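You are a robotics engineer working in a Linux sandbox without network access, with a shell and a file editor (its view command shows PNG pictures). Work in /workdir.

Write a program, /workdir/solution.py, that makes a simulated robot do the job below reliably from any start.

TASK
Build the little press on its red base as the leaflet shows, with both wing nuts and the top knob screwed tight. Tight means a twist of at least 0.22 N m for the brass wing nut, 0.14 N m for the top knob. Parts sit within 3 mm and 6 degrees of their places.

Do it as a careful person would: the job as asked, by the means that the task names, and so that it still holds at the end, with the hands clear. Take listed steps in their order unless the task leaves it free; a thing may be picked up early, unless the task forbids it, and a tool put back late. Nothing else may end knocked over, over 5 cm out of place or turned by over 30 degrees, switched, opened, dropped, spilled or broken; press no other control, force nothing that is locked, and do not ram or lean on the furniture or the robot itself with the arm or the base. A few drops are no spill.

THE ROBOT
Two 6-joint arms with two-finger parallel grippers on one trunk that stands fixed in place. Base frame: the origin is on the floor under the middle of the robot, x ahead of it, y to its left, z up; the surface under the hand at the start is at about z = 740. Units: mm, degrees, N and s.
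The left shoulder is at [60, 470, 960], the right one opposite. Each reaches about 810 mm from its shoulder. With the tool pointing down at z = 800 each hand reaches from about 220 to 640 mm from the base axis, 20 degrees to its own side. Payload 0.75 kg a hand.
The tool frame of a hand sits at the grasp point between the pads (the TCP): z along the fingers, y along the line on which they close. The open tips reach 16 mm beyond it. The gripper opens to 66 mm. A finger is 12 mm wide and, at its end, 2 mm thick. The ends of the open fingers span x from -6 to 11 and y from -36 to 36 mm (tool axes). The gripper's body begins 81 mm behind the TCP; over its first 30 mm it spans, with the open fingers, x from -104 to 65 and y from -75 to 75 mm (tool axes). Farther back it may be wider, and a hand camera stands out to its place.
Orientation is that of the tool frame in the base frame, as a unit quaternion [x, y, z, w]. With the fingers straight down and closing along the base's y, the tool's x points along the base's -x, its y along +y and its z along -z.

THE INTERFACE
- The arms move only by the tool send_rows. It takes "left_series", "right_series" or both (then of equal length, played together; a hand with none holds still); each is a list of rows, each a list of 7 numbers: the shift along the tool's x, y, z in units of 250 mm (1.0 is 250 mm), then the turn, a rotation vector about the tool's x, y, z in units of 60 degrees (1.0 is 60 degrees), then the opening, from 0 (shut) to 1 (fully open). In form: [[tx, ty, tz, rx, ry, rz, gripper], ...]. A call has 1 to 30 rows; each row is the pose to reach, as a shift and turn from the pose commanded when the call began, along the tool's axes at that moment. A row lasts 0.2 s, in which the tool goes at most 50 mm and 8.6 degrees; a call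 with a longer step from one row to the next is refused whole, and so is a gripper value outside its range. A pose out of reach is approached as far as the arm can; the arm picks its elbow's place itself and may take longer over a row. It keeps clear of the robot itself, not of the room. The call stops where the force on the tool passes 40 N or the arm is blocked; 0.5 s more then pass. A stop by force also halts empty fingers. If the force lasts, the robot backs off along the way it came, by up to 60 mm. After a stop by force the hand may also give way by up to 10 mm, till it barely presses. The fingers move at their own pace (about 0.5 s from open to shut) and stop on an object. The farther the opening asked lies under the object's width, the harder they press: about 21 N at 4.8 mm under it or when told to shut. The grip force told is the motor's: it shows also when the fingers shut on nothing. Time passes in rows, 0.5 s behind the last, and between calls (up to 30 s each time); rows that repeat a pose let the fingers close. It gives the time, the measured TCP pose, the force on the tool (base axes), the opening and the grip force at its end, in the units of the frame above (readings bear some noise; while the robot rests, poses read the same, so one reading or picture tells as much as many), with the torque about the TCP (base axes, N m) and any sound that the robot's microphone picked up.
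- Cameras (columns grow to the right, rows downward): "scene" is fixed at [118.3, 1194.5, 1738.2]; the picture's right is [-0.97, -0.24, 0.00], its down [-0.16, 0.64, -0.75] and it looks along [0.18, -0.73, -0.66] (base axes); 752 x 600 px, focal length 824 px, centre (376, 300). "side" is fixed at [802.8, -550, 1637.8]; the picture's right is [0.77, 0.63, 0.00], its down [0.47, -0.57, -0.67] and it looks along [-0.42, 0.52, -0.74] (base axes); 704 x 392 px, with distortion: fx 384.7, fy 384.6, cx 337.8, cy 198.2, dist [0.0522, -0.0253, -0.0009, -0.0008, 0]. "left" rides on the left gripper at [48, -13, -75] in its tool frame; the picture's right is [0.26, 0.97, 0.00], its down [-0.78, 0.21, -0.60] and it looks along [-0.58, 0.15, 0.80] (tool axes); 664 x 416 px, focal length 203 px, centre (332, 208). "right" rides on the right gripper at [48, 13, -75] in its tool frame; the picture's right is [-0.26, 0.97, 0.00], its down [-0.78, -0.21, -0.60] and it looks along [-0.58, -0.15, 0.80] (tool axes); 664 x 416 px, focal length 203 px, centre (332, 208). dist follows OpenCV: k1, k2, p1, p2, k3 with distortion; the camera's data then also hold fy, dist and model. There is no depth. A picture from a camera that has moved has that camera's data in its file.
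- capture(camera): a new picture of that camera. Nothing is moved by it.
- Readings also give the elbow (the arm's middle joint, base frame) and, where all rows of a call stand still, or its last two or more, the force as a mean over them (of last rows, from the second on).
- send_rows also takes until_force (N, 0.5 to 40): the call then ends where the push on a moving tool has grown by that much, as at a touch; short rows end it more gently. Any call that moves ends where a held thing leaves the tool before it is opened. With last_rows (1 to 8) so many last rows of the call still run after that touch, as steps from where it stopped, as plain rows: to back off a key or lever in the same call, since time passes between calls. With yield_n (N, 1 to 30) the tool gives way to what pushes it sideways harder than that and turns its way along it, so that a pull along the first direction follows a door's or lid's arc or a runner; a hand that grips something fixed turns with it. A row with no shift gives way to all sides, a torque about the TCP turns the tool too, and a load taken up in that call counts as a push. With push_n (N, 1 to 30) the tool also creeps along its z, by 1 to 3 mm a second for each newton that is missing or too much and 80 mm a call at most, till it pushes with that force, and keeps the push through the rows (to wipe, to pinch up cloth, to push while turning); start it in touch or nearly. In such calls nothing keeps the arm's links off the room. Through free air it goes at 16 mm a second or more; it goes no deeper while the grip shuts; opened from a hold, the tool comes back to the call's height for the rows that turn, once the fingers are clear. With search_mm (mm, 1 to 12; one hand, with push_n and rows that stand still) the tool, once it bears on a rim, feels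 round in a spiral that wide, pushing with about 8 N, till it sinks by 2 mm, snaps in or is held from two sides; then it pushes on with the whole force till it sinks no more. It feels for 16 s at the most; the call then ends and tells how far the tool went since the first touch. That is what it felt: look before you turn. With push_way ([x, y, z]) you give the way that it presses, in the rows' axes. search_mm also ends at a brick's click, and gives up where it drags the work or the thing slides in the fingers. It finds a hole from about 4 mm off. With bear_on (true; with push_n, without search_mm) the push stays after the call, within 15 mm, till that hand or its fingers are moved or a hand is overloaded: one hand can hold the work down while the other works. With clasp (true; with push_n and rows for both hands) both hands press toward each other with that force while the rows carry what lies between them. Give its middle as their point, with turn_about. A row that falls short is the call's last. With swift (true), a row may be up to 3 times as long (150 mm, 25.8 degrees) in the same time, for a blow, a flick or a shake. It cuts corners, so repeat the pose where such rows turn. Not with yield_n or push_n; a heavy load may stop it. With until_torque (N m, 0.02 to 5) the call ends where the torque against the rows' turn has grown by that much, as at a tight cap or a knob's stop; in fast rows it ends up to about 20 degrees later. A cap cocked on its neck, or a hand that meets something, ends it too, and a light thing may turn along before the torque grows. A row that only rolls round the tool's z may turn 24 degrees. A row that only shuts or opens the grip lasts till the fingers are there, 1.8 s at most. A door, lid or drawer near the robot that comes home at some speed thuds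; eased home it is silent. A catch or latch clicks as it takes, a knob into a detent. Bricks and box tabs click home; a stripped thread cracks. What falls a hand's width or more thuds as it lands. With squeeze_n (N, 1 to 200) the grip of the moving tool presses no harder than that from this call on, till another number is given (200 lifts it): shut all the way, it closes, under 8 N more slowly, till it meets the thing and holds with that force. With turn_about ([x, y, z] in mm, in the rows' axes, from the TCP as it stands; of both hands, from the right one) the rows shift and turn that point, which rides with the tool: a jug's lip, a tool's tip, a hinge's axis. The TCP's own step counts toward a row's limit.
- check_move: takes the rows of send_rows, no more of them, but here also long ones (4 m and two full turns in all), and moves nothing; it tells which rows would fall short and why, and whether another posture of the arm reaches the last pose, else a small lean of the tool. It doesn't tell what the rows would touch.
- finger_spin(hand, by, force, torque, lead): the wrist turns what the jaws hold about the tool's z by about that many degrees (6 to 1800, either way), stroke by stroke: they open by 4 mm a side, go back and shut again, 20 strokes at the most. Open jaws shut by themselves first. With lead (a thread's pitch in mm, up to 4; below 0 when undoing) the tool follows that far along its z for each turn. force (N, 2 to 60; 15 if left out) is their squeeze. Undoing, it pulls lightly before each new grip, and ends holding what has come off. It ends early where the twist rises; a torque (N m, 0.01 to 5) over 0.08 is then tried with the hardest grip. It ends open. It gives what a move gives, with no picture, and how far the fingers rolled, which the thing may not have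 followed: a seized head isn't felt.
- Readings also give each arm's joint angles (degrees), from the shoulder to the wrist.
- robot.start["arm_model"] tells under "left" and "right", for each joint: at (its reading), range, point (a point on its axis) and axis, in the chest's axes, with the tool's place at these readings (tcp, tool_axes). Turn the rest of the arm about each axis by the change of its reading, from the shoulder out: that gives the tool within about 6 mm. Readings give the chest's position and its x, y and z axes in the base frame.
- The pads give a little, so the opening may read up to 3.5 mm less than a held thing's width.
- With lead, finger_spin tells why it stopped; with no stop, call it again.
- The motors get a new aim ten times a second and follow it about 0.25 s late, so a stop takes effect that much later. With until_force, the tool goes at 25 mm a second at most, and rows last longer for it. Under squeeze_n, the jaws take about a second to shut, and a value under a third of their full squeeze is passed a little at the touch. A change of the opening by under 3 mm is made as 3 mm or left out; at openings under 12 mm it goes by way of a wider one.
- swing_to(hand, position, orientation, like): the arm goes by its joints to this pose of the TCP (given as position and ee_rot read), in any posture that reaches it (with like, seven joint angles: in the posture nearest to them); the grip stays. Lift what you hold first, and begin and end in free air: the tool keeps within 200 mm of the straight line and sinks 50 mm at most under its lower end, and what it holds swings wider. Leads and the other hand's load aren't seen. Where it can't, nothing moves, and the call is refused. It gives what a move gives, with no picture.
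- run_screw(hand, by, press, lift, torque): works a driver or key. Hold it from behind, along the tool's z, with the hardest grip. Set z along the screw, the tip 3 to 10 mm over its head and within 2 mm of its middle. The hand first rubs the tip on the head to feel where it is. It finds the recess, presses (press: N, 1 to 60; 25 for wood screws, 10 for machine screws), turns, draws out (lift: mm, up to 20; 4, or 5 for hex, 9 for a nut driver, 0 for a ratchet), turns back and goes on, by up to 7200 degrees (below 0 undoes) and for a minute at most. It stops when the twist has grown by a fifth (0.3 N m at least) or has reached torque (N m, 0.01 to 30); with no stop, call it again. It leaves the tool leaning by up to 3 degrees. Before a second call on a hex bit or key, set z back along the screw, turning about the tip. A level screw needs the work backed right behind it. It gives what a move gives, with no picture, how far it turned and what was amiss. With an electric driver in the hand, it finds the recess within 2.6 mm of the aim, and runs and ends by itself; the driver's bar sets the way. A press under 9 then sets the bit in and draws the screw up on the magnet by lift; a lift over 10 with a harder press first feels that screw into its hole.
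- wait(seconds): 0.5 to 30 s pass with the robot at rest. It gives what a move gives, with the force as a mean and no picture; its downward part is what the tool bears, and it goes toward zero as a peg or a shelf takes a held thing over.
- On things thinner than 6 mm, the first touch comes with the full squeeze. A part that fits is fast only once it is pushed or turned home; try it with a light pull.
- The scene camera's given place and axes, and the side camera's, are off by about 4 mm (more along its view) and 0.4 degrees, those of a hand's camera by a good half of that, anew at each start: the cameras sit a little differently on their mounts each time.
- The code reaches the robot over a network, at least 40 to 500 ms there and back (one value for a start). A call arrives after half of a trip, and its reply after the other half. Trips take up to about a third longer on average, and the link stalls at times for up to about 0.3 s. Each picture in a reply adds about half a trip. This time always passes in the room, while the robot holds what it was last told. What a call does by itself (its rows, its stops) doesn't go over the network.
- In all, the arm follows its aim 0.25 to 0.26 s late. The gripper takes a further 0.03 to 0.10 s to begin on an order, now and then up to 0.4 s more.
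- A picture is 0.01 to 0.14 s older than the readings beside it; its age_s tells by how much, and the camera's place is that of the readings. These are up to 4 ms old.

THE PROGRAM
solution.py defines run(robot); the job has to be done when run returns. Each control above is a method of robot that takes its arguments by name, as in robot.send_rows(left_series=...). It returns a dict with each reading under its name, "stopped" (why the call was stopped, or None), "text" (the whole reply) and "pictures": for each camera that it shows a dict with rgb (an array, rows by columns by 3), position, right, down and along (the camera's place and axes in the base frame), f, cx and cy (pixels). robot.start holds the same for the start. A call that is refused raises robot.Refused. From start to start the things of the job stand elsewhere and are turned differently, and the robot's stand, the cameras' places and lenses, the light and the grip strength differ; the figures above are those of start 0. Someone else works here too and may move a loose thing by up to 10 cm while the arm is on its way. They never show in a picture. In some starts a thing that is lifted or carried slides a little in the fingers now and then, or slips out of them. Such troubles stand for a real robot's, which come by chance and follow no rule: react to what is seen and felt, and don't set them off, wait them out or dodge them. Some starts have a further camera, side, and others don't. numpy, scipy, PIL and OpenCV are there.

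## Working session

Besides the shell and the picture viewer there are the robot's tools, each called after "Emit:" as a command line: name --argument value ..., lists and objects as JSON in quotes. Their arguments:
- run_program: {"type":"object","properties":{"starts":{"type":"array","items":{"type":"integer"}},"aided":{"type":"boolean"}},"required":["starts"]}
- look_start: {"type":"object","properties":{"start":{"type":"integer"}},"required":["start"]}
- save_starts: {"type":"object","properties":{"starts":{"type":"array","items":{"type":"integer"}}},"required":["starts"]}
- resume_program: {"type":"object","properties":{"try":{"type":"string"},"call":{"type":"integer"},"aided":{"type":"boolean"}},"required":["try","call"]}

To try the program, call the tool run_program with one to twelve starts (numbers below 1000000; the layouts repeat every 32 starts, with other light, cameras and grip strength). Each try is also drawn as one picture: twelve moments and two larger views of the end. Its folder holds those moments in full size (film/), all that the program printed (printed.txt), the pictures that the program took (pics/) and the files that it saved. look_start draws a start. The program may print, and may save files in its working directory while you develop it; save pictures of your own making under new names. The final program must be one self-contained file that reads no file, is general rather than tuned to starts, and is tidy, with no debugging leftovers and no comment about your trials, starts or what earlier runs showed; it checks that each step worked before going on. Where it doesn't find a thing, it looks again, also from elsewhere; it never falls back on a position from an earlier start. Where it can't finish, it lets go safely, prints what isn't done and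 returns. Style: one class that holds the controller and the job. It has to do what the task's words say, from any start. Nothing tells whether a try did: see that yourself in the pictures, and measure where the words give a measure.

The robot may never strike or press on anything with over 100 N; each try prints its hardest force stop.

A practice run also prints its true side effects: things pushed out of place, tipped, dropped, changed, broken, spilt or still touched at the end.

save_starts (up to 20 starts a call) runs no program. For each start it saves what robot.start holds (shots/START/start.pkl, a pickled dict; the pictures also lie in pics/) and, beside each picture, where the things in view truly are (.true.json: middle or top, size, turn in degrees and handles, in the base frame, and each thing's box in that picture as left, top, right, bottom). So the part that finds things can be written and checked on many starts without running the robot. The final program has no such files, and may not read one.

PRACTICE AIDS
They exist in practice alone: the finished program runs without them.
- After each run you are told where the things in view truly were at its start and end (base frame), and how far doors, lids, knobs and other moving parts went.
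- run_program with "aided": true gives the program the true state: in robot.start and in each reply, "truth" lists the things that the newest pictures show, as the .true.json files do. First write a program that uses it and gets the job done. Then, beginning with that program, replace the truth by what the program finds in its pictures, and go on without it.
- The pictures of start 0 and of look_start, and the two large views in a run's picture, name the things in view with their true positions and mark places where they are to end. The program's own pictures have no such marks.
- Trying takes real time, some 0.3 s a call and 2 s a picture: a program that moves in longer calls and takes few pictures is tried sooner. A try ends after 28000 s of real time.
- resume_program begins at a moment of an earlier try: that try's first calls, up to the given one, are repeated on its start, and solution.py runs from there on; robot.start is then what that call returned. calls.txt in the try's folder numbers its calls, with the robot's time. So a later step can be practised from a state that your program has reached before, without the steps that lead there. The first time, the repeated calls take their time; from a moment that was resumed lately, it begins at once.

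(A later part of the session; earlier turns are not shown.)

```bash
cd /workdir/dev; cat src/40_room.py src/50_plan.py src/55_find.py
```

```text
# ------------------------------------------------------------------ room to move

MAP_CORNER, MAP_CELL, MAP_SIZE = np.array([100, -900]), 2, (450, 900)
MARGINS = np.array([0, 2, 4, 6, 8, 10, 12, 14, 16, 18, 22, 26, 32])
THICK = 10
ROBOT_STAND = [box(0, 175, -680, 680, 0, 835), rod(95, 0, 1000, x=60, y=470), rod(95, 0, 1000, x=60, y=-470)]


def height_map(bodies):
    """For each of the margins, the height above which a point keeps that far from all bodies."""
    heights = np.full(MAP_SIZE, TABLE_Z - 7, np.float32)
    pieces = ROBOT_STAND + [apply(pose, piece) for shape, pose in bodies for piece in shape.pieces]
    for corners in sorted(pieces, key=lambda corners: corners[:, 2].max()):
        cells = ((corners[:, :2] - MAP_CORNER) / MAP_CELL)[:, ::-1]
        cv2.fillConvexPoly(heights, cv2.convexHull((cells * 16).round().astype(np.int32)),
                           float(corners[:, 2].max()), shift=4)
    heights, layers = heights.round().astype(np.int16), []
    for step in range(MARGINS[-1] // MAP_CELL + 1):
        if step * MAP_CELL in MARGINS:
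            layers.append(heights.ravel() + step * MAP_CELL)
        element = cv2.MORPH_RECT if step % 5 in (1, 3) else cv2.MORPH_CROSS
        heights = cv2.dilate(heights, cv2.getStructuringElement(element, (3, 3)))
    return np.array(layers)


def clearance(layers, poses, points):
    """How far the points keep from the bodies, in each of the poses; -2 if they meet one."""
    rows = (shift(*MAP_CELL / 2 - MAP_CORNER) @ poses)[:, :3] / [[MAP_CELL], [MAP_CELL], [1]]
    places = rows.reshape(-1, 4).astype(np.float32) @ np.insert(points, 3, 1, 1).T.astype(np.float32)
    x, y, z = places.astype(np.int32).reshape(len(poses), 3, -1).transpose(1, 0, 2)
    cells = x * MAP_SIZE[1] + y
    near = z < layers[-1].take(cells, mode='clip')
    clear = np.full(cells.shape, len(MARGINS), np.int8)
    clear[near] = (z[near] >= layers.take(cells[near], 1, mode='clip')).sum(0, dtype=np.int8)
    return np.r_[-2, MARGINS][clear.min(1)]


def thinned(points, step):
    return points[np.unique((points / step).round(), axis=0, return_index=True)[1]]


def thick_points(*bounds):
    """Points whose balls of radius THICK cover the surface of a box."""
    bounds = np.reshape(bounds, (3, 2)) + (THICK, -THICK)
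    axes = [np.linspace(low, high, int(np.ceil((high - low) / (1.5 * THICK))) + 1) for low, high in bounds]
    points = np.stack(np.meshgrid(*axes), -1).reshape(-1, 3)
    return points[(points[:, :, None] == bounds).any((1, 2))]


ONE_FINGER = make_shape(finger_pieces(0)[:2], 5).points
ONE_FINGER = np.vstack([thinned(ONE_FINGER, 6), box(-1.25, 8.5, 0, 1.6, 16, 16)[::2]])
HAND_BODY = np.vstack([thick_points(-48, 23, -79, 79, -105, -72), thick_points(13, 69, -30, 30, -99, -64),
                       thick_points(-114, -38, -26, 26, -138, -88), thick_points(-40, 36, -36, 36, -235, -110)])
FOREARM_BODY = thick_points(22, 42, -42, 42, 50, 340)


def finger_points(gap):
    finger = ONE_FINGER + (0, gap / 2, 0)
    return np.vstack([finger, finger * (1, -1, 1)])


def arm_clearance(arm, joints, points, layers):
    """The clearance of forearm, hand and the points that ride with the tool, for each posture."""
    _, fore, tool = arm.stand @ np.array(link_poses(joints + arm.offsets))
    body = np.minimum(clearance(layers, tool, HAND_BODY), clearance(layers, fore, FOREARM_BODY))
    return np.minimum(clearance(layers, tool, points), body - THICK)


def tool_pose(arm, joints=None):
    return arm.stand @ forward((arm.joints if joints is None else joints) + arm.offsets)


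def joints_for(arm, tool):
    return backward(inverse(arm.stand) @ tool) - arm.offsets


def straight(arm, start, goal):
    """The postures along a straight line between two tool poses."""
    way, spin = goal[:3, 3] - start[:3, 3], to_twist(inverse(start) @ goal)[3:]
    count = int(max(np.linalg.norm(way) / 25, np.linalg.norm(spin) / 7)) + 1
    poses = [shift(*way * k) @ start @ from_twist(np.r_[0, 0, 0, spin * k]) for k in np.arange(1, count + 1) / count]
    path = joints_for(arm, np.array(poses))
    if room_in_joints(path).min() < -14:
        raise RuntimeError('out of reach')
    return path


def find_path(arm, goal, points, layers):
    """Postures that lead from where the arm is to the goal posture through free air, or None."""
    def near(joints):
        tool = tool_pose(arm, joints)
        inward = (arm.shoulder[:3, 3] - tool[:3, 3]) * (1, 1, 0)
        inward /= np.linalg.norm(inward)
        tools = [shift(*inward * back + (0, 0, up)) @ tool for up in (25, 60, 110, 170) for back in (0, 50, 130)]
        drawn_in = [(joints[0], *posture, joints[5]) for posture in ((-20, 105, 0, 90), (-5, 85, 0, 65))]
        postures = np.vstack([joints_for(arm, np.array(tools)), drawn_in])
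        return [joints, *postures[room_in_joints(postures) > -7]]

    def length(a, b):
        return np.linalg.norm((a - b) * (9, 9, 7, 4, 4, 1.5))

    @cache
    def cost(a, b):
        span = length(nodes[a], nodes[b])
        postures = np.linspace(nodes[a], nodes[b], int(span / 12) + 2)[1:]
        clear = arm_clearance(arm, postures, points, layers)
        tools = tool_pose(arm, postures)
        aside = np.min([np.linalg.norm(tools[:, :2, 3] - end[:2, 3], axis=1) for end in ends], 0)
        low = np.maximum(TABLE_Z + 100 - apply(tools, points)[..., 2].min(1), 0) * (aside > 60)
        awkward = np.square(22 - clear) / 8 + low / 15 + 1e3 * (clear < 0)
        if arm.held:
            awkward += np.square(np.maximum(min(map(tilt_of, ends)) - tilt_of(tools), 0) / 12)
            awkward += np.maximum(tools[:, 2, 3] - TABLE_Z - 220, 0) / 60
        return span + 60 * (span > 0) + span * awkward.mean()

    ends = tool_pose(arm), tool_pose(arm, goal)
    nodes = near(arm.joints)
    middle = len(nodes)
    nodes += near(goal)
    routes = [(0, a, b, middle) for a in range(middle) for b in range(middle, len(nodes))]
    best, least = None, np.inf
    for span, route in sorted((sum(length(nodes[a], nodes[b]) for a, b in pairwise(route)), route) for route in routes):
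        if span >= least:
            break
        total = 0
        for a, b in pairwise(route):
            total += cost(a, b) if total < least else 0
        if total < least:
            best, least = route, total
    return [nodes[b] for a, b in pairwise(best) if a != b] if least < 4e4 else None


# ------------------------------------------------------------------ grasps and plans

PAD = np.array([3.6, 0.0, 11.0])
RELAY_COST = 5.0
FIRST_TURN = 60
TABLE_FRONT = 200
BEAM_SEAT = shift(z=74) @ turn(Z, 90)


def around(angles, x=0.0, z=0.0):
    """Places at radius x and height z whose y lies along the radius."""
    return turn(Z, np.array(angles, float)) @ shift(x, 0, z) @ turn(Z, -90)


def grasp_family(places, width, most_lean, cost=0.0, final=True, step=10.0):
    """Tool poses that close along the y of the places. Only final ones can bring a part into the press."""
    leans = np.unique(np.linspace(-most_lean, most_lean, 2 * round(most_lean / step) + 1))
    return [(place @ turn(Z, half) @ turn(Y, lean) @ DOWN @ shift(*-PAD), width, cost, final)
            for place in places for half in (0, 180) for lean in leans]


def stave_grasps():
    """Grasps on a stave's slats, the dearer the more the hand camera then looks along the stave."""
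    for slat in (-22.6, 0, 22.6):
        for pose, width, _, final in grasp_family(shift(-STAVE_RADIUS) @ around([slat], 49.9, 70), 8, 70):
            corners = apply(inverse(pose), box(-8, -8, -28, 28, 0, 80)[:4]).reshape(2, 2, 3) - CAMERA
            near_edge = corners[corners[:, 1, 0].argmax()]
            foot, top = np.degrees(np.arctan2(near_edge[:, 0], near_edge[:, 2]))
            yield pose, width, abs(slat) / 30 + 3 * ramp(foot - top, 15, 0), final


def resting(shape, tilt):
    """The pose of a shape, tilted so, that lies on the table with its middle over the origin."""
    corners = apply(tilt, shape.corners)
    return shift(*-(corners.min(0) + corners.max(0))[:2] / 2, -corners[:, 2].min()) @ tilt


def make_kind(name, seats, grasps, period, entry, spare, look_alike=0, drop=0.0, foot=(0, 0, 0), pitch=0.0,
              axis=X, rests=(0,), rolls=(0,), puts=((0, 0),)):
    """What there is to know about one kind of part.

    seats: its places on the base; drop: how high over them it is let go; entry: how much higher
    its point foot first meets them; period and look_alike: the turns after which it fits and looks
    the same again; spare: how much wider than the part the fingers open; pitch: that of its thread;
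    rests: the tilts about axis in which it may lie, and rolls: how it may then roll;
    puts: the tilts in which it may be set down, each with the one in which it then comes to rest.
    """
    shape = SHAPES[name]
    points = thinned(shape.points, 7)
    nearness = cKDTree(points)
    grasps = [grasp for grasp in grasps if nearness.query(apply(grasp[0], HAND_BODY))[0].min() > THICK + 8]
    poses, widths, costs, final = (np.array(column) for column in zip(*grasps))
    lies = []
    for tilt in rests:
        for roll in rolls if tilt == 90 else (0,):
            rest = resting(shape, turn(axis, tilt) @ turn(Z, roll))
            span = 360 if tilt % 180 else look_alike
            count = max(1, round(np.radians(span) * np.hypot(*apply(rest, points)[:, :2].T).max() / 7.5))
            lies.append(turn(Z, (np.arange(count) - count // 2) * span / count) @ rest)
    return SimpleNamespace(
        name=name, shape=shape, points=points, radius=np.hypot(*points[:, :2].T).max(), seats=seats,
        middle=(points.min(0) + points.max(0)) / 2, turns=turn(Z, np.arange(0, 360, period)), round=period <= 20,
        entry=entry, spare=spare, drop=drop, foot=foot, pitch=pitch, look_alike=look_alike, lies=lies,
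        rests=[resting(shape, turn(axis, tilt)) for tilt in rests],
        stands=np.array([[resting(shape, turn(axis, tilt)) for tilt in put] for put in puts]),
        grasps=poses, widths=widths, costs=costs, final=final)


HALF_ROUND = range(0, 180, 30)
KINDS = {kind.name: kind for kind in (
    make_kind('plate', [shift(z=FLOOR_Z)], grasp_family(around(HALF_ROUND, z=18), 15.4, 52),
              period=15, entry=6, spare=24),
    make_kind('stave', list(turn(Z, np.arange(5) * 72) @ shift(STAVE_RADIUS + 0.2, 0, FLOOR_Z)),
              [*stave_grasps(), *grasp_family([shift(-3.5, 0, 70)], 57, 126, 4)],
              period=360, entry=7.5, spare=20, look_alike=360,
              axis=Y, rests=(0, 90, -90), puts=((0, 0), (90, 90), (-90, -90))),
    make_kind('hoop', [shift(z=72)], grasp_family(around(range(0, 360, 20), 58.1, 10), 3.2, 42),
              period=20, entry=5, spare=20, drop=19),
    make_kind('beam', [BEAM_SEAT],
              grasp_family(around([90], z=59), 32, 63) + grasp_family(around(HALF_ROUND, z=85), 15, 63, 2, False),
              period=180, entry=31, spare=24, look_alike=180, foot=(0, 0, 50)),
    make_kind('nut', [shift(0, side * POST_Y, 146) for side in (-1, 1)],
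              grasp_family(around([0], z=14.5), 41.5, 170, step=5)
              + grasp_family([shift(0, 2, 5.6) @ turn(X, -90)], 11.3, 35, 3, False, 5)
              + grasp_family(shift([-5, 5], 0, 10.5) @ turn(X, -90) @ turn(Z, [-52, 52]), 34, 60, 2, False, 5),
              period=15, entry=2, spare=16, look_alike=180, drop=7, pitch=1.25,
              rests=(0, 90, 119), rolls=(0, -14, 14), puts=((0, 0), (18, 0), (35, 0), (90, 90), (119, 119))),
    make_kind('wheel', [BEAM_SEAT @ shift(z=96)],
              grasp_family(around([a + b for a in (22, 45, 68) for b in range(0, 360, 90)], 41, 7), 8, 50),
              period=90, entry=13.5, spare=18, look_alike=90),
    make_kind('knob', [BEAM_SEAT @ shift(z=108)],
              grasp_family(around(HALF_ROUND[1:], z=18), 26, 52) + grasp_family(around([0], z=18), 26, 179),
              period=15, entry=2, spare=20, drop=6, pitch=1.0,
              rests=(0, 62, 90, 180), puts=((0, 0), (18, 0), (62, 62), (90, 90))))}


def nearest_rest(kind, pose):
    return max(kind.rests, key=lambda rest: rest[2, :3] @ pose[2, :3])


def spot_of(kind, pose):
    """The place on the table at which a part's nearest way to rest comes nearest to pose."""
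    rest = nearest_rest(kind, pose)
    spot = pose @ inverse(rest)
    yaw = turn(Z, np.degrees(np.arctan2(spot[1, 0] - spot[0, 1], spot[0, 0] + spot[1, 1])))
    return shift(*(apply(pose, kind.middle) - apply(yaw @ rest, kind.middle))[:2], TABLE_Z) @ yaw


def levelled(kind, pose):
    """A part's pose without the slant that it cannot have, or need not be gripped with, on the table."""
    level = spot_of(kind, pose) @ nearest_rest(kind, pose)
    rise = apply(pose, kind.middle)[2] - apply(level, kind.middle)[2]
    return shift(z=rise) @ level if rise < 5 and level[2, :3] @ pose[2, :3] > 0.92 else pose


def station_costs(arm, tools, gap, lift, layers, leeway):
    """How awkward each tool pose is, with the way up from it; infinite where it is not to be had."""
    lean, points = 180 - tilt_of(tools), finger_points(gap)
    costs = np.full(lean.shape, np.inf)
    steep = lean < 75
    joints = joints_for(arm, tools[steep])
    room = np.minimum(room_in_joints(joints), room_in_joints(joints_for(arm, shift(z=lift) @ tools[steep])))
    awkward = np.square(np.maximum(10 - room, 0) / 7) + np.square(lean[steep] / 30) + np.square(joints[:, 5] / 170)
    awkward[room < -5] = np.inf
    within = np.flatnonzero(room >= -5)
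    for first in range(0, len(within), 300):
        some = within[first:first + 300]
        clear = arm_clearance(arm, joints[some], points, layers)
        awkward[some] += np.where(clear < 0, np.inf, 12 * np.square(np.maximum(1 - clear / leeway, 0)))
    costs[steep] = awkward
    return costs


def grasp_costs(arms, kind, poses, spare, lift, layers, leeway=8):
    """The cost of each grasp on a part at each of the poses: poses by arms by grasps."""
    costs = np.zeros((len(poses), len(arms), len(kind.grasps)))
    for width in np.unique(kind.widths):
        tools, gap = poses[:, None] @ kind.grasps[kind.widths == width], min(width + spare, FULL_GAP)
        for number, arm in enumerate(arms):
            costs[:, number, kind.widths == width] = station_costs(arm, tools, gap, lift, layers, leeway)
    return costs


def goal_costs(arms, kind, seat, layers):
    """The poses in which a part may be let go over a seat, and the cost of each grasp there."""
    goals = shift(z=kind.drop) @ seat @ kind.turns
    costs = np.where(kind.final, grasp_costs(arms, kind, goals, 10, kind.entry + 25, layers, 3.5), np.inf)
    if kind.pitch:
        steps = FIRST_TURN * len(goals) // 360
        costs = np.max([np.roll(costs, step, 0) for step in range(steps + 1)], 0)
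        for number, arm in enumerate(arms):
            roll = joints_for(arm, goals[:, None] @ kind.grasps)[..., 5]
            costs[:, number][roll > JOINT_HIGH[5] - FIRST_TURN] = np.inf
    return goals, costs


def free_places(kind, ways, layers, base):
    """Poses, spread over the free table, in which a part may be set down in these ways, and those it then rests in."""
    taken = (layers[0] > TABLE_Z).astype(np.uint8).reshape(MAP_SIZE)
    taken[:int(base[0, 3] - TABLE_FRONT + 10 + kind.middle[2] - MAP_CORNER[0]) // MAP_CELL] = 1
    free = cv2.distanceTransform(1 - taken, cv2.DIST_L2, 3) * MAP_CELL

    def room(points):
        return free[tuple(np.moveaxis((points[..., :2] - MAP_CORNER) // MAP_CELL, -1, 0).astype(int))]

    count, apart, yaw_step = (24, 60, 30) if len(ways) * len(kind.grasps) < 400 else (10, 85, 72)
    spots = np.mgrid[-180:170:10, -500:501:10].reshape(2, -1).T + base[:2, 3]
    merit = np.minimum(room(spots) - kind.radius, 45) - np.abs(spots[:, 1]) / 12 - spots[:, 0] / 20
    merit[room(spots) < min(kind.radius, 60) + 14] = -np.inf
    chosen = []
    while len(chosen) < count and np.isfinite(merit.max()):
        chosen.append(spots[merit.argmax()])
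        merit[np.linalg.norm(spots - chosen[-1], axis=1) < apart] = -np.inf
    places = np.array([shift(*spot, TABLE_Z) @ turn(Z, yaw) @ way
                       for spot in chosen for yaw in range(0, 360, yaw_step) for way in ways]).reshape(-1, 2, 4, 4)
    return places[room(apply(places, kind.points)).min((1, 2)) > 12].swapaxes(0, 1)


def relay_costs(arms, kind, puts, stands, at_goals, layers):
    """The cost of each grasp for setting a part down in each of the puts and going on from there."""
    at_puts = grasp_costs(arms, kind, puts, kind.spare, 15, layers)
    at_stands = at_puts[cKDTree(puts.reshape(-1, 16)).query(stands.reshape(-1, 16))[1]] + kind.costs
    finish = np.where((tilt_of(stands) < 10)[:, None, None], at_goals.min(0), np.inf)
    via = np.full(at_puts.shape, np.inf)
    for _ in range(3):
        rest = (at_stands + np.minimum(finish, via.min(0))).min((1, 2), keepdims=True)
        via = at_puts + rest + RELAY_COST
    return via


def plan_leg(arms, part, at_start, targets, rests, onward):
    """The best of the moves that take a part to one of the targets, from which the onward costs are given."""
    total = at_start + onward
    target, arm, grasp = np.unravel_index(total.argmin(), total.shape)
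    return SimpleNamespace(part=part, cost=total.min(), arm=arms[arm], grasp=part.kind.grasps[grasp], seat=None,
                           width=part.kind.widths[grasp], origin=part.pose, target=targets[target], rest=rests[target])


def cheapest(plans):
    return min(plans, key=lambda plan: plan.cost)


# ------------------------------------------------------------------ finding things

GRID_STEP = 3
GRID = np.moveaxis(np.mgrid[200:850:GRID_STEP, -780:700:GRID_STEP], 0, -1)
SIGNS = {'base': (RED, 18, 72), 'beam': (WOOD, 11, 43), 'wheel': (RED, 10, 45), 'hoop': (None, 14, 58),
         'plate': (None, 2, 40), 'stave': (WOOD, 10, 26), 'nut': (BRASS, 9, 10), 'knob': (BLACK, 16, 11)}


def likeness(view, pixels, paint):
    """How much the pixels look like a paint, from 0 to 1."""
    red, green, blue = np.moveaxis(np.log(pick_pixels(view.rgb, pixels) / view.white + 0.05), -1, 0)
    warm, yellow = red - green, green - blue
    if paint == RED:
        return ramp(warm - np.maximum(yellow, 0), 0.2, 0.5)
    if paint == WOOD:
        return ramp(warm, 0.05, 0.13) * ramp(yellow, 0.05, 0.12) * ramp(yellow - warm, 0.45, 0.2)
    if paint == BRASS:
        return ramp(yellow - 0.8 * warm, 0.15, 0.45) * ramp(warm, 0, 0.1)
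    return ramp(green, -0.45, -0.85) * ramp(warm + yellow, 0.15, 0)


def cover(view, bodies):
    """A mask of the pixels that show the fingers or one of the bodies."""
    mask = view.hidden.copy()
    for shape, pose in seen_from(view, bodies):
        for corners in shape.pieces:
            corners = apply(pose, corners)
            if corners[:, 2].min() > 20:
                cv2.fillConvexPoly(mask, cv2.convexHull(project(view, corners).round().astype(np.int32)), 1)
    return cv2.dilate(mask, np.ones((3, 3), np.uint8))


def likely_places(views, name, others=()):
    """Places on the table, the likeliest first, that show a thing's sign: a disc of its paint, or a rim."""
    paint, height, radius = SIGNS[name]
    total, count = 0, 0.7
    for view in views:
        pixels, seen = pixels_of(view, apply(inverse(view.pose), np.insert(GRID, 2, TABLE_Z + height, -1)))
        seen &= pick_pixels(cover(view, others), pixels) == 0
        if paint is None:
            slopes = np.gradient(cv2.remap(view.tones, pixels.astype(np.float32), None, cv2.INTER_LINEAR), axis=(0, 1))
            slopes = slopes[0] + 1j * slopes[1]
            sign = np.square(slopes).sum(-1) / (np.square(np.abs(slopes)).sum(-1) + 0.03 ** 2)
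        else:
            sign = likeness(view, pixels, paint)
        total, count = total + sign * seen, count + seen
    x, y = np.mgrid[-33:34, -33:34] * GRID_STEP
    signs, apart = total / count, np.hypot(x, y) - radius
    if paint is None:
        rim = np.exp(2j * np.arctan2(y, x) - np.square(apart / 2.5)) * GRID_STEP ** 2 / (28 * radius)
        scores = sum(cv2.filter2D(np.array(part(signs)), -1, np.array(part(rim))) for part in (np.real, np.imag))
    else:
        inner, outer = (cv2.filter2D(signs, -1, area / area.sum()) for area in (apart < 0, abs(apart - 18) < 6))
        off_table = np.maximum(np.median(inner, 0), np.median(inner, 1)[:, None])
        scores = inner - 0.8 * outer - 3 * off_table
    while scores.max() > 0.08:
        place = GRID[np.unravel_index(scores.argmax(), scores.shape)]
        yield place, scores.max()
        scores[np.linalg.norm(GRID - place, axis=-1) < 25] = 0


def find_base(views):
    """The base's pose, or None."""
    for place, _ in islice(likely_places(views, 'base'), 3):
        fits = [fit_base(view, shift(*place, TABLE_Z), spread(10, 10, .1, .1, .1, .1), 30) for view in views]
        fit = max(fits, key=lambda fit: fit.quality * (fit.weight > 150))
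        if fit.quality > 0.35 and fit.weight > 150:
            return shift(*fit.pose[:2, 3], TABLE_Z)
    return None


def fit_base(view, guess, doubt, reach, others=(), reaches=(5, 3, 2, 2)):
    slides = level_slides(reach, max(1.5, reach / 18))
    guess = search_shape([view], SHAPES['base'], [guess], slides, others, 400)[0]
    return fit_shape(view, SHAPES['base'], guess, doubt, others, reaches)


def fit_base_freely(view, guess, reach):
    """Fits the base for a camera that may be turned far from where it is taken to be."""
    doubt = spread(20, 20, 20, 5, 5, 5)
    rough = fit_base(view, guess, doubt, reach, reaches=(10, 7, 5, 3))
    return max((fit_shape(view, SHAPES['base'], rough.pose @ turn(Z, yaw), doubt, reaches=(7, 5, 3, 2, 2))
                for yaw in (0, -7, 7, -14, 14)), key=lambda fit: fit.quality)


def find_leaflet(views, base):
    """The pose of the leaflet, which stands behind the base, or None."""
    shape, guesses = SHAPES['leaflet'], base @ shift(280) @ turn(Z, np.arange(-24, 25, 2))
    fits = [fit_shape(view, shape, search_shape([view], shape, guesses, level_slides(140, 4))[0],
                      spread(10, 10, 3, .3, 1, 2)) for view in views]
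    best = max(fits, key=lambda fit: fit.quality * (fit.weight > 70))
    return best.pose if best.quality > 0.5 else None


def fit_part(view, kind, guess, doubt, others):
    """Fits a part to a picture, doubt being given along the base's axes."""
    level = np.kron(np.eye(2), guess[:3, :3].T)
    doubt = level @ doubt @ level.T + spread(0, 0, 0, 0, 0, 5 * kind.round)
    fit = fit_shape(view, kind.shape, guess, doubt, others)
    fit.sound = fit.quality > 0.3 and fit.weight > 12
    return fit


def fit_resting(views, kind, spot, reach, others, rests=None):
    """Fits a part that lies near a spot on the table, in whichever way. Returns its fit in each view."""
    guesses = np.concatenate([spot @ lies for lies in kind.lies[:rests]])
    found = search_shape(views, kind.shape, guesses, level_slides(reach, 1.5), others, 100)
    guesses = [*found, *guesses][:3]
    tries = [[fit_part(view, kind, guess, spread(4, 4, 1, *[.7 + tilt_of(guess) / 30] * 2, 8), others)
              for view in views] for guess in guesses]
    return max(tries, key=lambda fits: sum(fit.quality * fit.sound for fit in fits))


def fit_seated(view, kind, place, rise, others):
    """Fits a part that should be at a place in the press, or on its stud up to rise over that place."""
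    guesses = [place]
    if kind.pitch:
        spins = turn(Z, np.arange(0, max(kind.look_alike, 1), 15))
        slides = np.outer(np.arange(rise + 1), (0, 0, 1))
        guesses = search_shape([view], kind.shape, place @ spins, slides, others)[:2]
    doubt = spread(.6, .6, .6, .6, .6, 5 if kind.pitch else 1.5)
    return max((fit_part(view, kind, guess, doubt, others) for guess in guesses), key=lambda fit: fit.quality)


def nearest_views(views, kind, spot, others, count=3):
    """The views that show most of a part at a spot."""
    shown = [expected_edges(view, kind.shape, inverse(view.pose) @ spot @ kind.rests[0], seen_from(view, others)).weight.sum()
             * view.focal / (inverse(view.pose) @ spot)[2, 3] for view in views]
    return [views[number] for number in np.argsort(shown)[::-1][:count] if shown[number] > 0]


def identify(views, kind, place, others):
    """The pose of a part of this kind near a place on the table, and how well it fits the pictures."""
    spot = shift(*place, TABLE_Z)
    views = nearest_views(views, kind, spot, others)
    if not views:
        return spot, 0.0
    fits = fit_resting(views, kind, spot, 18, others)
    return max(fits, key=lambda fit: fit.quality * fit.sound).pose, np.mean([fit.quality * fit.sound for fit in fits])
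```

```bash
cd /workdir/dev; cat src/60_control.py src/70_job.py
```

```text
# ------------------------------------------------------------------ the controller and the job

PARKED = np.array([28.0, -28, 113, 0, 95, 0])
SURVEY = np.array([[-30.0, 15, 80, 0, 100, 0], [-45, 15, 80, 0, 40, -150], [-15, 0, 110, 0, 40, -150],
                   [15, 0, 95, 0, 55, -150]])
ELSEWHERE = np.array([[0, 0, 0, 0, 0, 0], [8, 0, 0, 0, 8, 55], [-6, -12, 16, 0, 5, 110]])
ON_AXIS = np.array([0, 0, 10.0])
TIGHT = {'nut': 0.36, 'knob': 0.28}
MOST_SETBACKS = 24
MOST_MOVES = 70


class PressBuilder:
    """Drives the two arms through the job. A step that does not work raises RuntimeError."""

    def __init__(self, robot):
        self.robot = robot
        self.arms = [self.make_arm(side, robot.start) for side in ('left', 'right')]
        self.cameras = [camera for camera in ('scene', 'side') if camera in robot.start['pictures']]
        self.base = self.leaflet = None
        self.parts, self.mistakes = [], []
        self.shunned = {name: np.zeros((2, len(kind.grasps))) for name, kind in KINDS.items()}

    # -------------------------------------------------------------- arms and their calibration

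    @staticmethod
    def read_pose(reply, side):
        pose = shift(*reply[side + '_position'])
        pose[:3, :3] = Rotation.from_quat(reply[side + '_ee_rot']).as_matrix()
        return pose

    def make_arm(self, side, start):
        shoulder = shift(*np.add(start['chest position'], start['arm_model'][side]['point'][1]))
        tool, picture, gap = self.read_pose(start, side), start['pictures'][side], start[side + '_finger_gap']
        given_mount = inverse(tool) @ given_pose(picture)
        mount = fit_mount(picture, given_mount, gap)
        joints, sign = backward(inverse(shoulder) @ tool), np.sign(shoulder[1, 3])
        return SimpleNamespace(
            side=side, mirror=np.array([sign, 1, 1, sign, 1, sign]), shoulder=shoulder, given_mount=given_mount,
            seen_mount=mount, stand=shoulder, offsets=np.zeros(6), mount=mount, errors=np.zeros(15), sightings=[],
            joints=joints, aim=joints + joint_play(joints)[0], gap=gap, opening=1.0, reply=start,
            held=None, grip=None, plan=None, parked=False, free_force=3.5)

    def calibrate(self, arm):
        """Fits the joints' zeros, the arm's stand and the camera's turn to all sightings of the base."""
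        joints, seen, weights = (np.array(column) for column in zip(*arm.sightings))
        usual = np.array([1.5, 1.5, 1.5, 3, 2, 2, 7, 7, 5, .5, .5, .1, .2, .2, .2])

        def misfit(errors):
            arm.offsets, arm.stand = errors[:6], arm.shoulder @ from_twist(errors[6:12])
            arm.mount = shift(*FINGERTIP) @ from_twist(np.r_[0, 0, 0, errors[12:]]) @ shift(*-FINGERTIP) @ arm.seen_mount
            gaps = to_twist(inverse(self.base) @ tool_pose(arm, joints) @ arm.mount @ seen)
            gaps = np.einsum('nij,nj->ni', weights, gaps)
            return np.r_[(gaps / (1 + np.square(gaps).sum(1, keepdims=True) / 200) ** 0.25).ravel(), errors / usual]

        arm.errors = least_squares(misfit, arm.errors, x_scale=usual, max_nfev=20).x
        misfit(arm.errors)

    def sight_base(self, arm, view):
        """Measures the base in a hand's picture and refines that arm's calibration with it."""
        fit = fit_base_freely(view, self.base, 50 if len(arm.sightings) < 3 else 12)
        if fit.quality > 0.4 and fit.weight > 200:
            seen = inverse(view.pose) @ fit.pose
            lever = carry_over(inverse(seen))
            doubt = inverse(fit.knowledge + 1e-3 * np.eye(6)) + lever @ spread(.4, .4, .4, .1, .1, .1) @ lever.T
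            arm.sightings.append((arm.joints, seen, inverse(np.linalg.cholesky(doubt))))
            self.calibrate(arm)
        return fit

    def look_round(self, arms, point, distances, leeway):
        """Yields arms with their pictures of a point, from postures as unlike each other as can be."""
        tools = np.array([shift(*point) @ turn(Z, yaw) @ turn(Y, lean) @ DOWN @ shift(-15, 0, -away)
                          for yaw in range(0, 360, 30) for lean in (-40, -25, -10, 10, 25, 40) for away in distances])
        layers = height_map(self.bodies())
        costs = np.array([station_costs(arm, tools, FULL_GAP, 0, layers, leeway) for arm in arms])
        postures = np.array([joints_for(arm, tools) for arm in arms]) * (1, 1, 1, 1, 1, .5)
        apart = np.where(costs < 4, 90 - 12 * costs, -np.inf)
        while np.isfinite(apart.max()):
            number, best = np.unravel_index(apart.argmax(), apart.shape)
            arm, unlike = arms[number], np.linalg.norm(postures[number] - postures[number, best], axis=1)
            apart[number] = np.fmin(apart[number], np.where(unlike > 15, unlike - 12 * costs[number], -np.inf))
            with suppress(RuntimeError):
                self.set_opening(arm, FULL_GAP)
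                self.travel(arm, tools[best])
                yield arm, self.look(arm)

    def calibrate_on_base(self, arm):
        for _, view in islice(self.look_round([arm], apply(self.base, (0, 0, 40)), (205, 245), 22), 10):
            self.sight_base(arm, view)
            if len(arm.sightings) >= 5:
                return
        if len(arm.sightings) < 3:
            raise RuntimeError('the base cannot be made out')

    # -------------------------------------------------------------- moving

    def send(self, arm, aims, hold=0, slow=1, **options):
        """Plays the motors' aims as rows. Returns why the arm stopped short, or None."""
        stride = 28 if arm.held else 45
        steps = [step for start, aim in pairwise([arm.aim, *aims]) for step in paced(start, aim, stride, slow)]
        steps += steps[-1:] * hold
        for first in range(0, len(steps), 30):
            some = np.array(steps[first:first + 30])
            twists = to_twist(inverse(forward(arm.aim)) @ forward(some)) / np.repeat([250, 60], 3)
            rows = [[*map(float, twist), float(arm.opening)] for twist in twists]
            arm.reply = self.robot.send_rows(**{arm.side + '_series': rows}, **options)
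            arm.gap = arm.reply[arm.side + '_finger_gap']
            arm.joints = backward(inverse(arm.shoulder) @ self.read_pose(arm.reply, arm.side))
            arm.aim = arm.joints.copy() if arm.reply['stopped'] else some[-1]
            if arm.held and arm.gap < arm.plan.width / 2:
                self.forget(arm.held)
                arm.held = None
                raise RuntimeError('it slipped out of the fingers')
            if arm.reply['stopped']:
                return arm.reply['stopped']
        return None

    def drive(self, arm, path, free=True, ease=False, hold=0, slow=1):
        """Takes the joints along a path, leading each by the play that its friction leaves.

        A free arm's miss at the end tells where its motors truly aim. With ease they end
        in the middle of their play, so that the tool pushes on nothing. The friction of a
        stretched arm reads as a force, so after a stop such an arm tries once more, slowly.
        """
        middle, half = joint_play(arm.joints)
        side = np.clip((arm.aim - arm.joints - middle) / half, -1, 1)
        aims, legs = [], list(pairwise([arm.joints, *path]))
        for last, joints in legs:
            side = np.clip(side + 4 * (joints - last), -1, 1)
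            middle, half = joint_play(joints)
            aims.append(joints + middle + side * half * (not ease))
        if self.send(arm, aims, hold, slow):
            if slow > 1 or arm.joints[2] > 65:
                raise RuntimeError('the arm was stopped on its way')
            detours = [np.linalg.norm([a - arm.joints, b - arm.joints, a - b], axis=1) @ (1, 1, -1) for a, b in legs]
            self.drive(arm, path[np.argmin(detours):], free, ease, hold, 3)
        elif free and not ease:
            arm.aim = arm.aim + 0.4 * (arm.joints - path[-1])

    def relax(self, arm):
        self.drive(arm, [arm.joints], ease=True)

    @staticmethod
    def set_opening(arm, gap):
        """Has the fingers go to this gap with the next move."""
        arm.opening = float(np.clip(gap / FULL_GAP, 0, 1))

    def set_gap(self, arm, gap, **options):
        self.set_opening(arm, gap)
        self.send(arm, [arm.aim], **options)

    # -------------------------------------------------------------- screwing

    def driver_pose(self, part, axis_at, gap):
        """The arm and tool pose, as upright as reach allows, from which the wrist can turn a part."""
        layers, choices = height_map(self.bodies(part)), []
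        for arm in self.arms:
            toward = axis_at - arm.shoulder[:3, 3]
            bearing = np.degrees(np.arctan2(toward[1], toward[0]))
            for lean in np.arange(0, 41, 2.0):
                rise = max(lean / 2 - 4, 0) if part.kind.name == 'nut' else 0
                tool = shift(*axis_at + (0, 0, rise)) @ turn(Z, bearing) @ turn(Y, -lean) @ DOWN @ shift(z=-10)
                joints = np.tile(joints_for(arm, tool), (9, 1))
                joints[:, 5] = np.linspace(-160, 160, 9)
                if min(room_in_joints(joints[4]), room_in_joints(joints_for(arm, tool @ shift(z=-32))) + 7) > 2:
                    clear = arm_clearance(arm, joints, finger_points(gap) - (0, 0, 8), layers).min()
                    choices.append((lean + 30 * (clear < 0), lean, arm, tool_pose(arm, joints[4])))
        if not choices:
            raise RuntimeError('it is out of reach')
        return min(choices, key=lambda choice: choice[0])[1:]

    def turn_wrist(self, arm, roll, first=(), **options):
        """Rolls the wrist to an angle, after the aims in first. Returns whether it was stopped."""
        aims = [*first, np.r_[[arm.aim, *first][-1][:5], roll]]
        stopped = self.send(arm, aims, **options)
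        if stopped:
            self.relax(arm)
        return bool(stopped)

    def reach_back(self, arm, goal, gap, roll):
        """Opens the fingers, steers the tool back to its place over the stud, off which it creeps, and rolls back."""
        middle, half = joint_play(arm.joints)
        arm.aim = np.clip(arm.aim, arm.joints + middle - 1.3 * half, arm.joints + middle + 1.3 * half)
        way = np.clip(self.miss(arm, goal, ON_AXIS)[0] * (0.6, 0.6, 1), -4, 4)
        self.set_opening(arm, gap)
        for _ in range(2):
            if not self.turn_wrist(arm, roll, [arm.aim, *self.nudged(arm, way, 0, ON_AXIS)], squeeze_n=200):
                return
        raise RuntimeError('the fingers are caught')

    @staticmethod
    def twist(arm):
        """The torque with which the wrist tightens, in N m."""
        return -np.dot(arm.reply[arm.side + '_ft_torque'], tool_pose(arm)[:3, Z])

    def take_over(self, arm, tool, part, seat, gap, roll):
        """Brings the open fingers round a part on its stud. Returns the tool's pose for that."""
        self.set_opening(arm, gap)
        tool = tool @ turn(Z, roll)
        self.travel(arm, tool @ shift(z=-32))
        view = self.look(arm)
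        self.sight_seat(view, part, seat, part.kind.drop)
        goal = self.base_error(view, self.bodies()[2:]) @ tool
        self.slide(arm, goal @ shift(z=-8))
        self.settle(arm, shift(z=1.5) @ goal, 1.0, 1.5, ON_AXIS)
        self.relax(arm)
        return goal

    def tighten(self, arm, target, last):
        """Rolls on in small steps while the twist grows. Returns whether it has reached the target."""
        twists = [0.0]
        while arm.aim[5] < last and (len(twists) < 8 or max(twists[-4:]) > 0.12):
            self.turn_wrist(arm, arm.aim[5] + 3.5)
            twists.append(self.twist(arm))
            if sum(twists[-2:]) > 2 * target or twists[-1] > target + 0.06:
                return True
        return False

    def screw_nut(self, part, seat):
        """Runs a wing nut down with the fingers set like a fork beside its boss, and tightens it."""
        _, arm, tool = self.driver_pose(part, seat[:3, 3] + (0, 0, 15), 56)
        goal = self.take_over(arm, tool, part, seat, 56, wrap(yaw_of(inverse(tool) @ part.pose) + 75, 180) - 75)
        free = yaw_of(inverse(tool) @ part.pose)
        for _ in range(24):
            start = wrap(free + 75, 180) - 75
            part.turned += 180
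            self.reach_back(arm, goal, 56, start)
            self.set_opening(arm, 26)
            self.turn_wrist(arm, max(start, min(start + 60, -70)), [arm.aim])
            while arm.aim[5] < 100 and self.turn_wrist(arm, 105, until_torque=0.12):
                if self.tighten(arm, TIGHT['nut'], 166):
                    self.turn_wrist(arm, arm.joints[5] - 12)
                    return arm
            free = arm.joints[5] - 50
            self.turn_wrist(arm, arm.joints[5] - 8)
        raise RuntimeError('it does not come tight')

    def screw_knob(self, part, seat):
        """Runs the knob down in a light grip, which slips when it seats, and tightens it in a hard one."""
        lean, arm, tool = self.driver_pose(part, seat[:3, 3] + (0, 0, 15), 40)
        swing = np.interp(lean, (6, 20), (150, 45))
        goal = self.take_over(arm, tool, part, seat, 40, -swing)
        for _ in range(12):
            turns = max(part.kind.drop / part.kind.pitch - part.turned / 360, 0.8)
            for _ in range(round(turns * 180 / swing)):
                self.grip_knob(arm, goal, -swing, 8)
                self.turn_wrist(arm, swing)
                part.turned += 2 * swing
            self.grip_knob(arm, goal, -30, 200)
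            if self.tighten(arm, TIGHT['knob'], 45):
                self.turn_wrist(arm, arm.joints[5])
                self.set_gap(arm, 40)
                return arm
        raise RuntimeError('it does not come tight')

    def grip_knob(self, arm, goal, roll, squeeze):
        self.reach_back(arm, goal, 40, roll)
        self.set_gap(arm, 0, squeeze_n=squeeze)
        if not 22 < arm.gap < 32:
            raise RuntimeError('the grip missed')

    def screw_down(self, part):
        seat = self.base @ part.kind.seats[part.seat]
        arm = (self.screw_nut if part.kind.name == 'nut' else self.screw_knob)(part, seat)
        self.back_off(arm, 40)
        if part.turned < 0.85 * 360 * part.kind.drop / part.kind.pitch:
            raise RuntimeError('it binds before its seat')
        self.check_seat(arm, part, seat)
        part.done = True

    # -------------------------------------------------------------- planning

    def loose(self, kind):
        return [part for part in self.parts if part.kind is kind and part.seat is None]

    def open_seats(self, kind):
        taken = [part.seat for part in self.parts if part.kind is kind]
        return [number for number in range(len(kind.seats)) if number not in taken]

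    def start_costs(self, part, layers):
        kind = part.kind
        costs = grasp_costs(self.arms, kind, levelled(kind, part.pose)[None], kind.spare, 15, layers)[0]
        return costs + kind.costs + self.shunned[kind.name]

    def plan_direct(self, part, number, layers):
        """The best move that takes a part straight to a seat."""
        goals, at_goals = goal_costs(self.arms, part.kind, self.base @ part.kind.seats[number], layers)
        upright = 0 if tilt_of(part.pose) < 12 else np.inf
        plan = plan_leg(self.arms, part, self.start_costs(part, layers), goals, goals, at_goals + upright)
        plan.seat = number
        return plan

    def plan_relay(self, parts, number, press):
        """The best move that sets one of the parts down where it can be taken on to a seat of this press."""
        kind = parts[0].kind
        _, at_goals = goal_costs(self.arms, kind, self.base @ kind.seats[number], height_map(press))
        layers = height_map(self.bodies() + press)
        ways = kind.stands[:1] if all(tilt_of(part.pose) < 12 for part in parts) else kind.stands
        puts, stands = free_places(kind, ways, layers, self.base)
        if not len(puts):
            return SimpleNamespace(cost=np.inf)
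        onward = relay_costs(self.arms, kind, puts, stands, at_goals, layers)
        return cheapest(plan_leg(self.arms, part, self.start_costs(part, height_map(self.bodies(part))),
                                 puts, stands, onward) for part in parts)

    def plan_fitting(self, kind):
        """The next move for a part of this kind, toward the seat that is hardest to get at."""
        press = self.bodies(*[part for part in self.parts if part.seat is None])
        layers = height_map(press)
        at_seats = {number: goal_costs(self.arms, kind, self.base @ kind.seats[number], layers)[1].min()
                    for number in self.open_seats(kind)}
        number = max(at_seats, key=at_seats.get)
        best = cheapest(self.plan_direct(part, number, height_map(self.bodies(part))) for part in self.loose(kind))
        if best.cost > at_seats[number] + RELAY_COST + 1:
            best = cheapest([best, self.plan_relay(self.loose(kind), number, press)])
        if not np.isfinite(best.cost):
            raise RuntimeError('no grasp can be found for it')
        return best

    def plan_ahead(self, kind):
        """A move that sets aside a part of a later step which the growing press would shut in, or None."""
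        kinds = list(KINDS.values())
        for step in range(list(KINDS).index(kind.name) + 1, len(kinds)):
            press = [(earlier.shape, self.base @ seat) for earlier in kinds[:step] for seat in earlier.seats]
            gone = [part for part in self.parts if part.kind.name in list(KINDS)[:step]]
            for part in self.loose(kinds[step]):
                then = self.start_costs(part, height_map(self.bodies(part, *gone) + press)).min()
                if then > 8 and then > self.start_costs(part, height_map(self.bodies(part))).min() + 4:
                    plan = self.plan_relay([part], 0, press + self.bodies(*self.parts))
                    if plan.cost < 40:
                        return plan
        return None

    def shun(self, plan):
        """Makes a grasp that has failed, and those like it, dearer."""
        kind = plan.part.kind
        apart = to_twist(inverse(plan.grasp) @ kind.grasps)
        like = np.exp(-np.square(apart / np.repeat([15, 25], 3)).sum(1))
        self.shunned[kind.name][[arm is plan.arm for arm in self.arms]] += 2.5 * like

    # -------------------------------------------------------------- the job

    def get_bearings(self):
        views = [make_view(picture, given_pose(picture)) for picture in self.robot.start['pictures'].values()]
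        for arm in self.arms:
            self.park(arm)
        fixed = self.fixed_views()
        self.base = find_base(fixed)
        if self.base is None:
            self.base = find_base(views + fixed + [self.look(arm) for arm in self.arms])
        if self.base is None:
            self.base = find_base(self.survey(0))
        if self.base is None:
            raise RuntimeError('the base is nowhere to be seen')
        self.leaflet = self.base @ shift(225)
        self.leaflet = next(pose for pose in (find_leaflet(self.set_right(fixed) or fixed, self.base), self.leaflet)
                            if pose is not None)
        for arm in self.arms:
            self.calibrate_on_base(arm)
        self.take_stock()

    def undone(self):
        """The kinds of part that are not yet all in place, in the leaflet's order."""
        return [kind for kind in KINDS.values()
                if sum(part.kind is kind and part.done for part in self.parts) < len(kind.seats)]

    def advance(self, kind):
        """Makes the next move of the step for this kind of part."""
        for part in self.parts:
            if part.seat is not None and not part.done:
                return self.screw_down(part)
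        if not self.loose(kind):
            raise RuntimeError('it is nowhere to be seen')
        plan = self.plan_ahead(kind) or self.plan_fitting(kind)
        try:
            if self.pick_up(plan):
                (self.relay if plan.seat is None else self.fit_in)(plan)
        except RuntimeError:
            if any(part is plan.part for part in self.parts):
                self.shun(plan)
            raise

    def withdraw(self):
        """Puts back what the hands hold and takes them clear."""
        for arm in self.arms:
            if arm.held:
                with suppress(RuntimeError):
                    self.slide(arm, shift(z=arm.held.kind.entry + 15) @ tool_pose(arm))
            if arm.held:
                self.put_aside(arm)
            if not arm.parked:
                with suppress(RuntimeError):
                    if not arm.held and arm.opening == 0:
                        self.set_gap(arm, arm.gap + 10, squeeze_n=200)
                    self.back_off(arm, 40)
                self.park(arm)

    def build(self):
        self.get_bearings()
        setbacks = 0
        for _ in range(MOST_MOVES):
            if not self.undone() or setbacks > MOST_SETBACKS:
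                return
            kind = self.undone()[0]
            try:
                self.advance(kind)
            except RuntimeError as trouble:
                print(f'{kind.name}: {trouble}')
                setbacks += 1
                self.withdraw()
                self.take_stock()

    def run(self):
        try:
            self.build()
        except (RuntimeError, self.robot.Refused) as trouble:
            print(f'Cannot go on: {trouble}')
        with suppress(RuntimeError, self.robot.Refused):
            self.withdraw()
        names = [kind.name for kind in self.undone()]
        print('Not done: ' + ', '.join(names) if names else 'The press is built.')


def run(robot):
    PressBuilder(robot).run()
```

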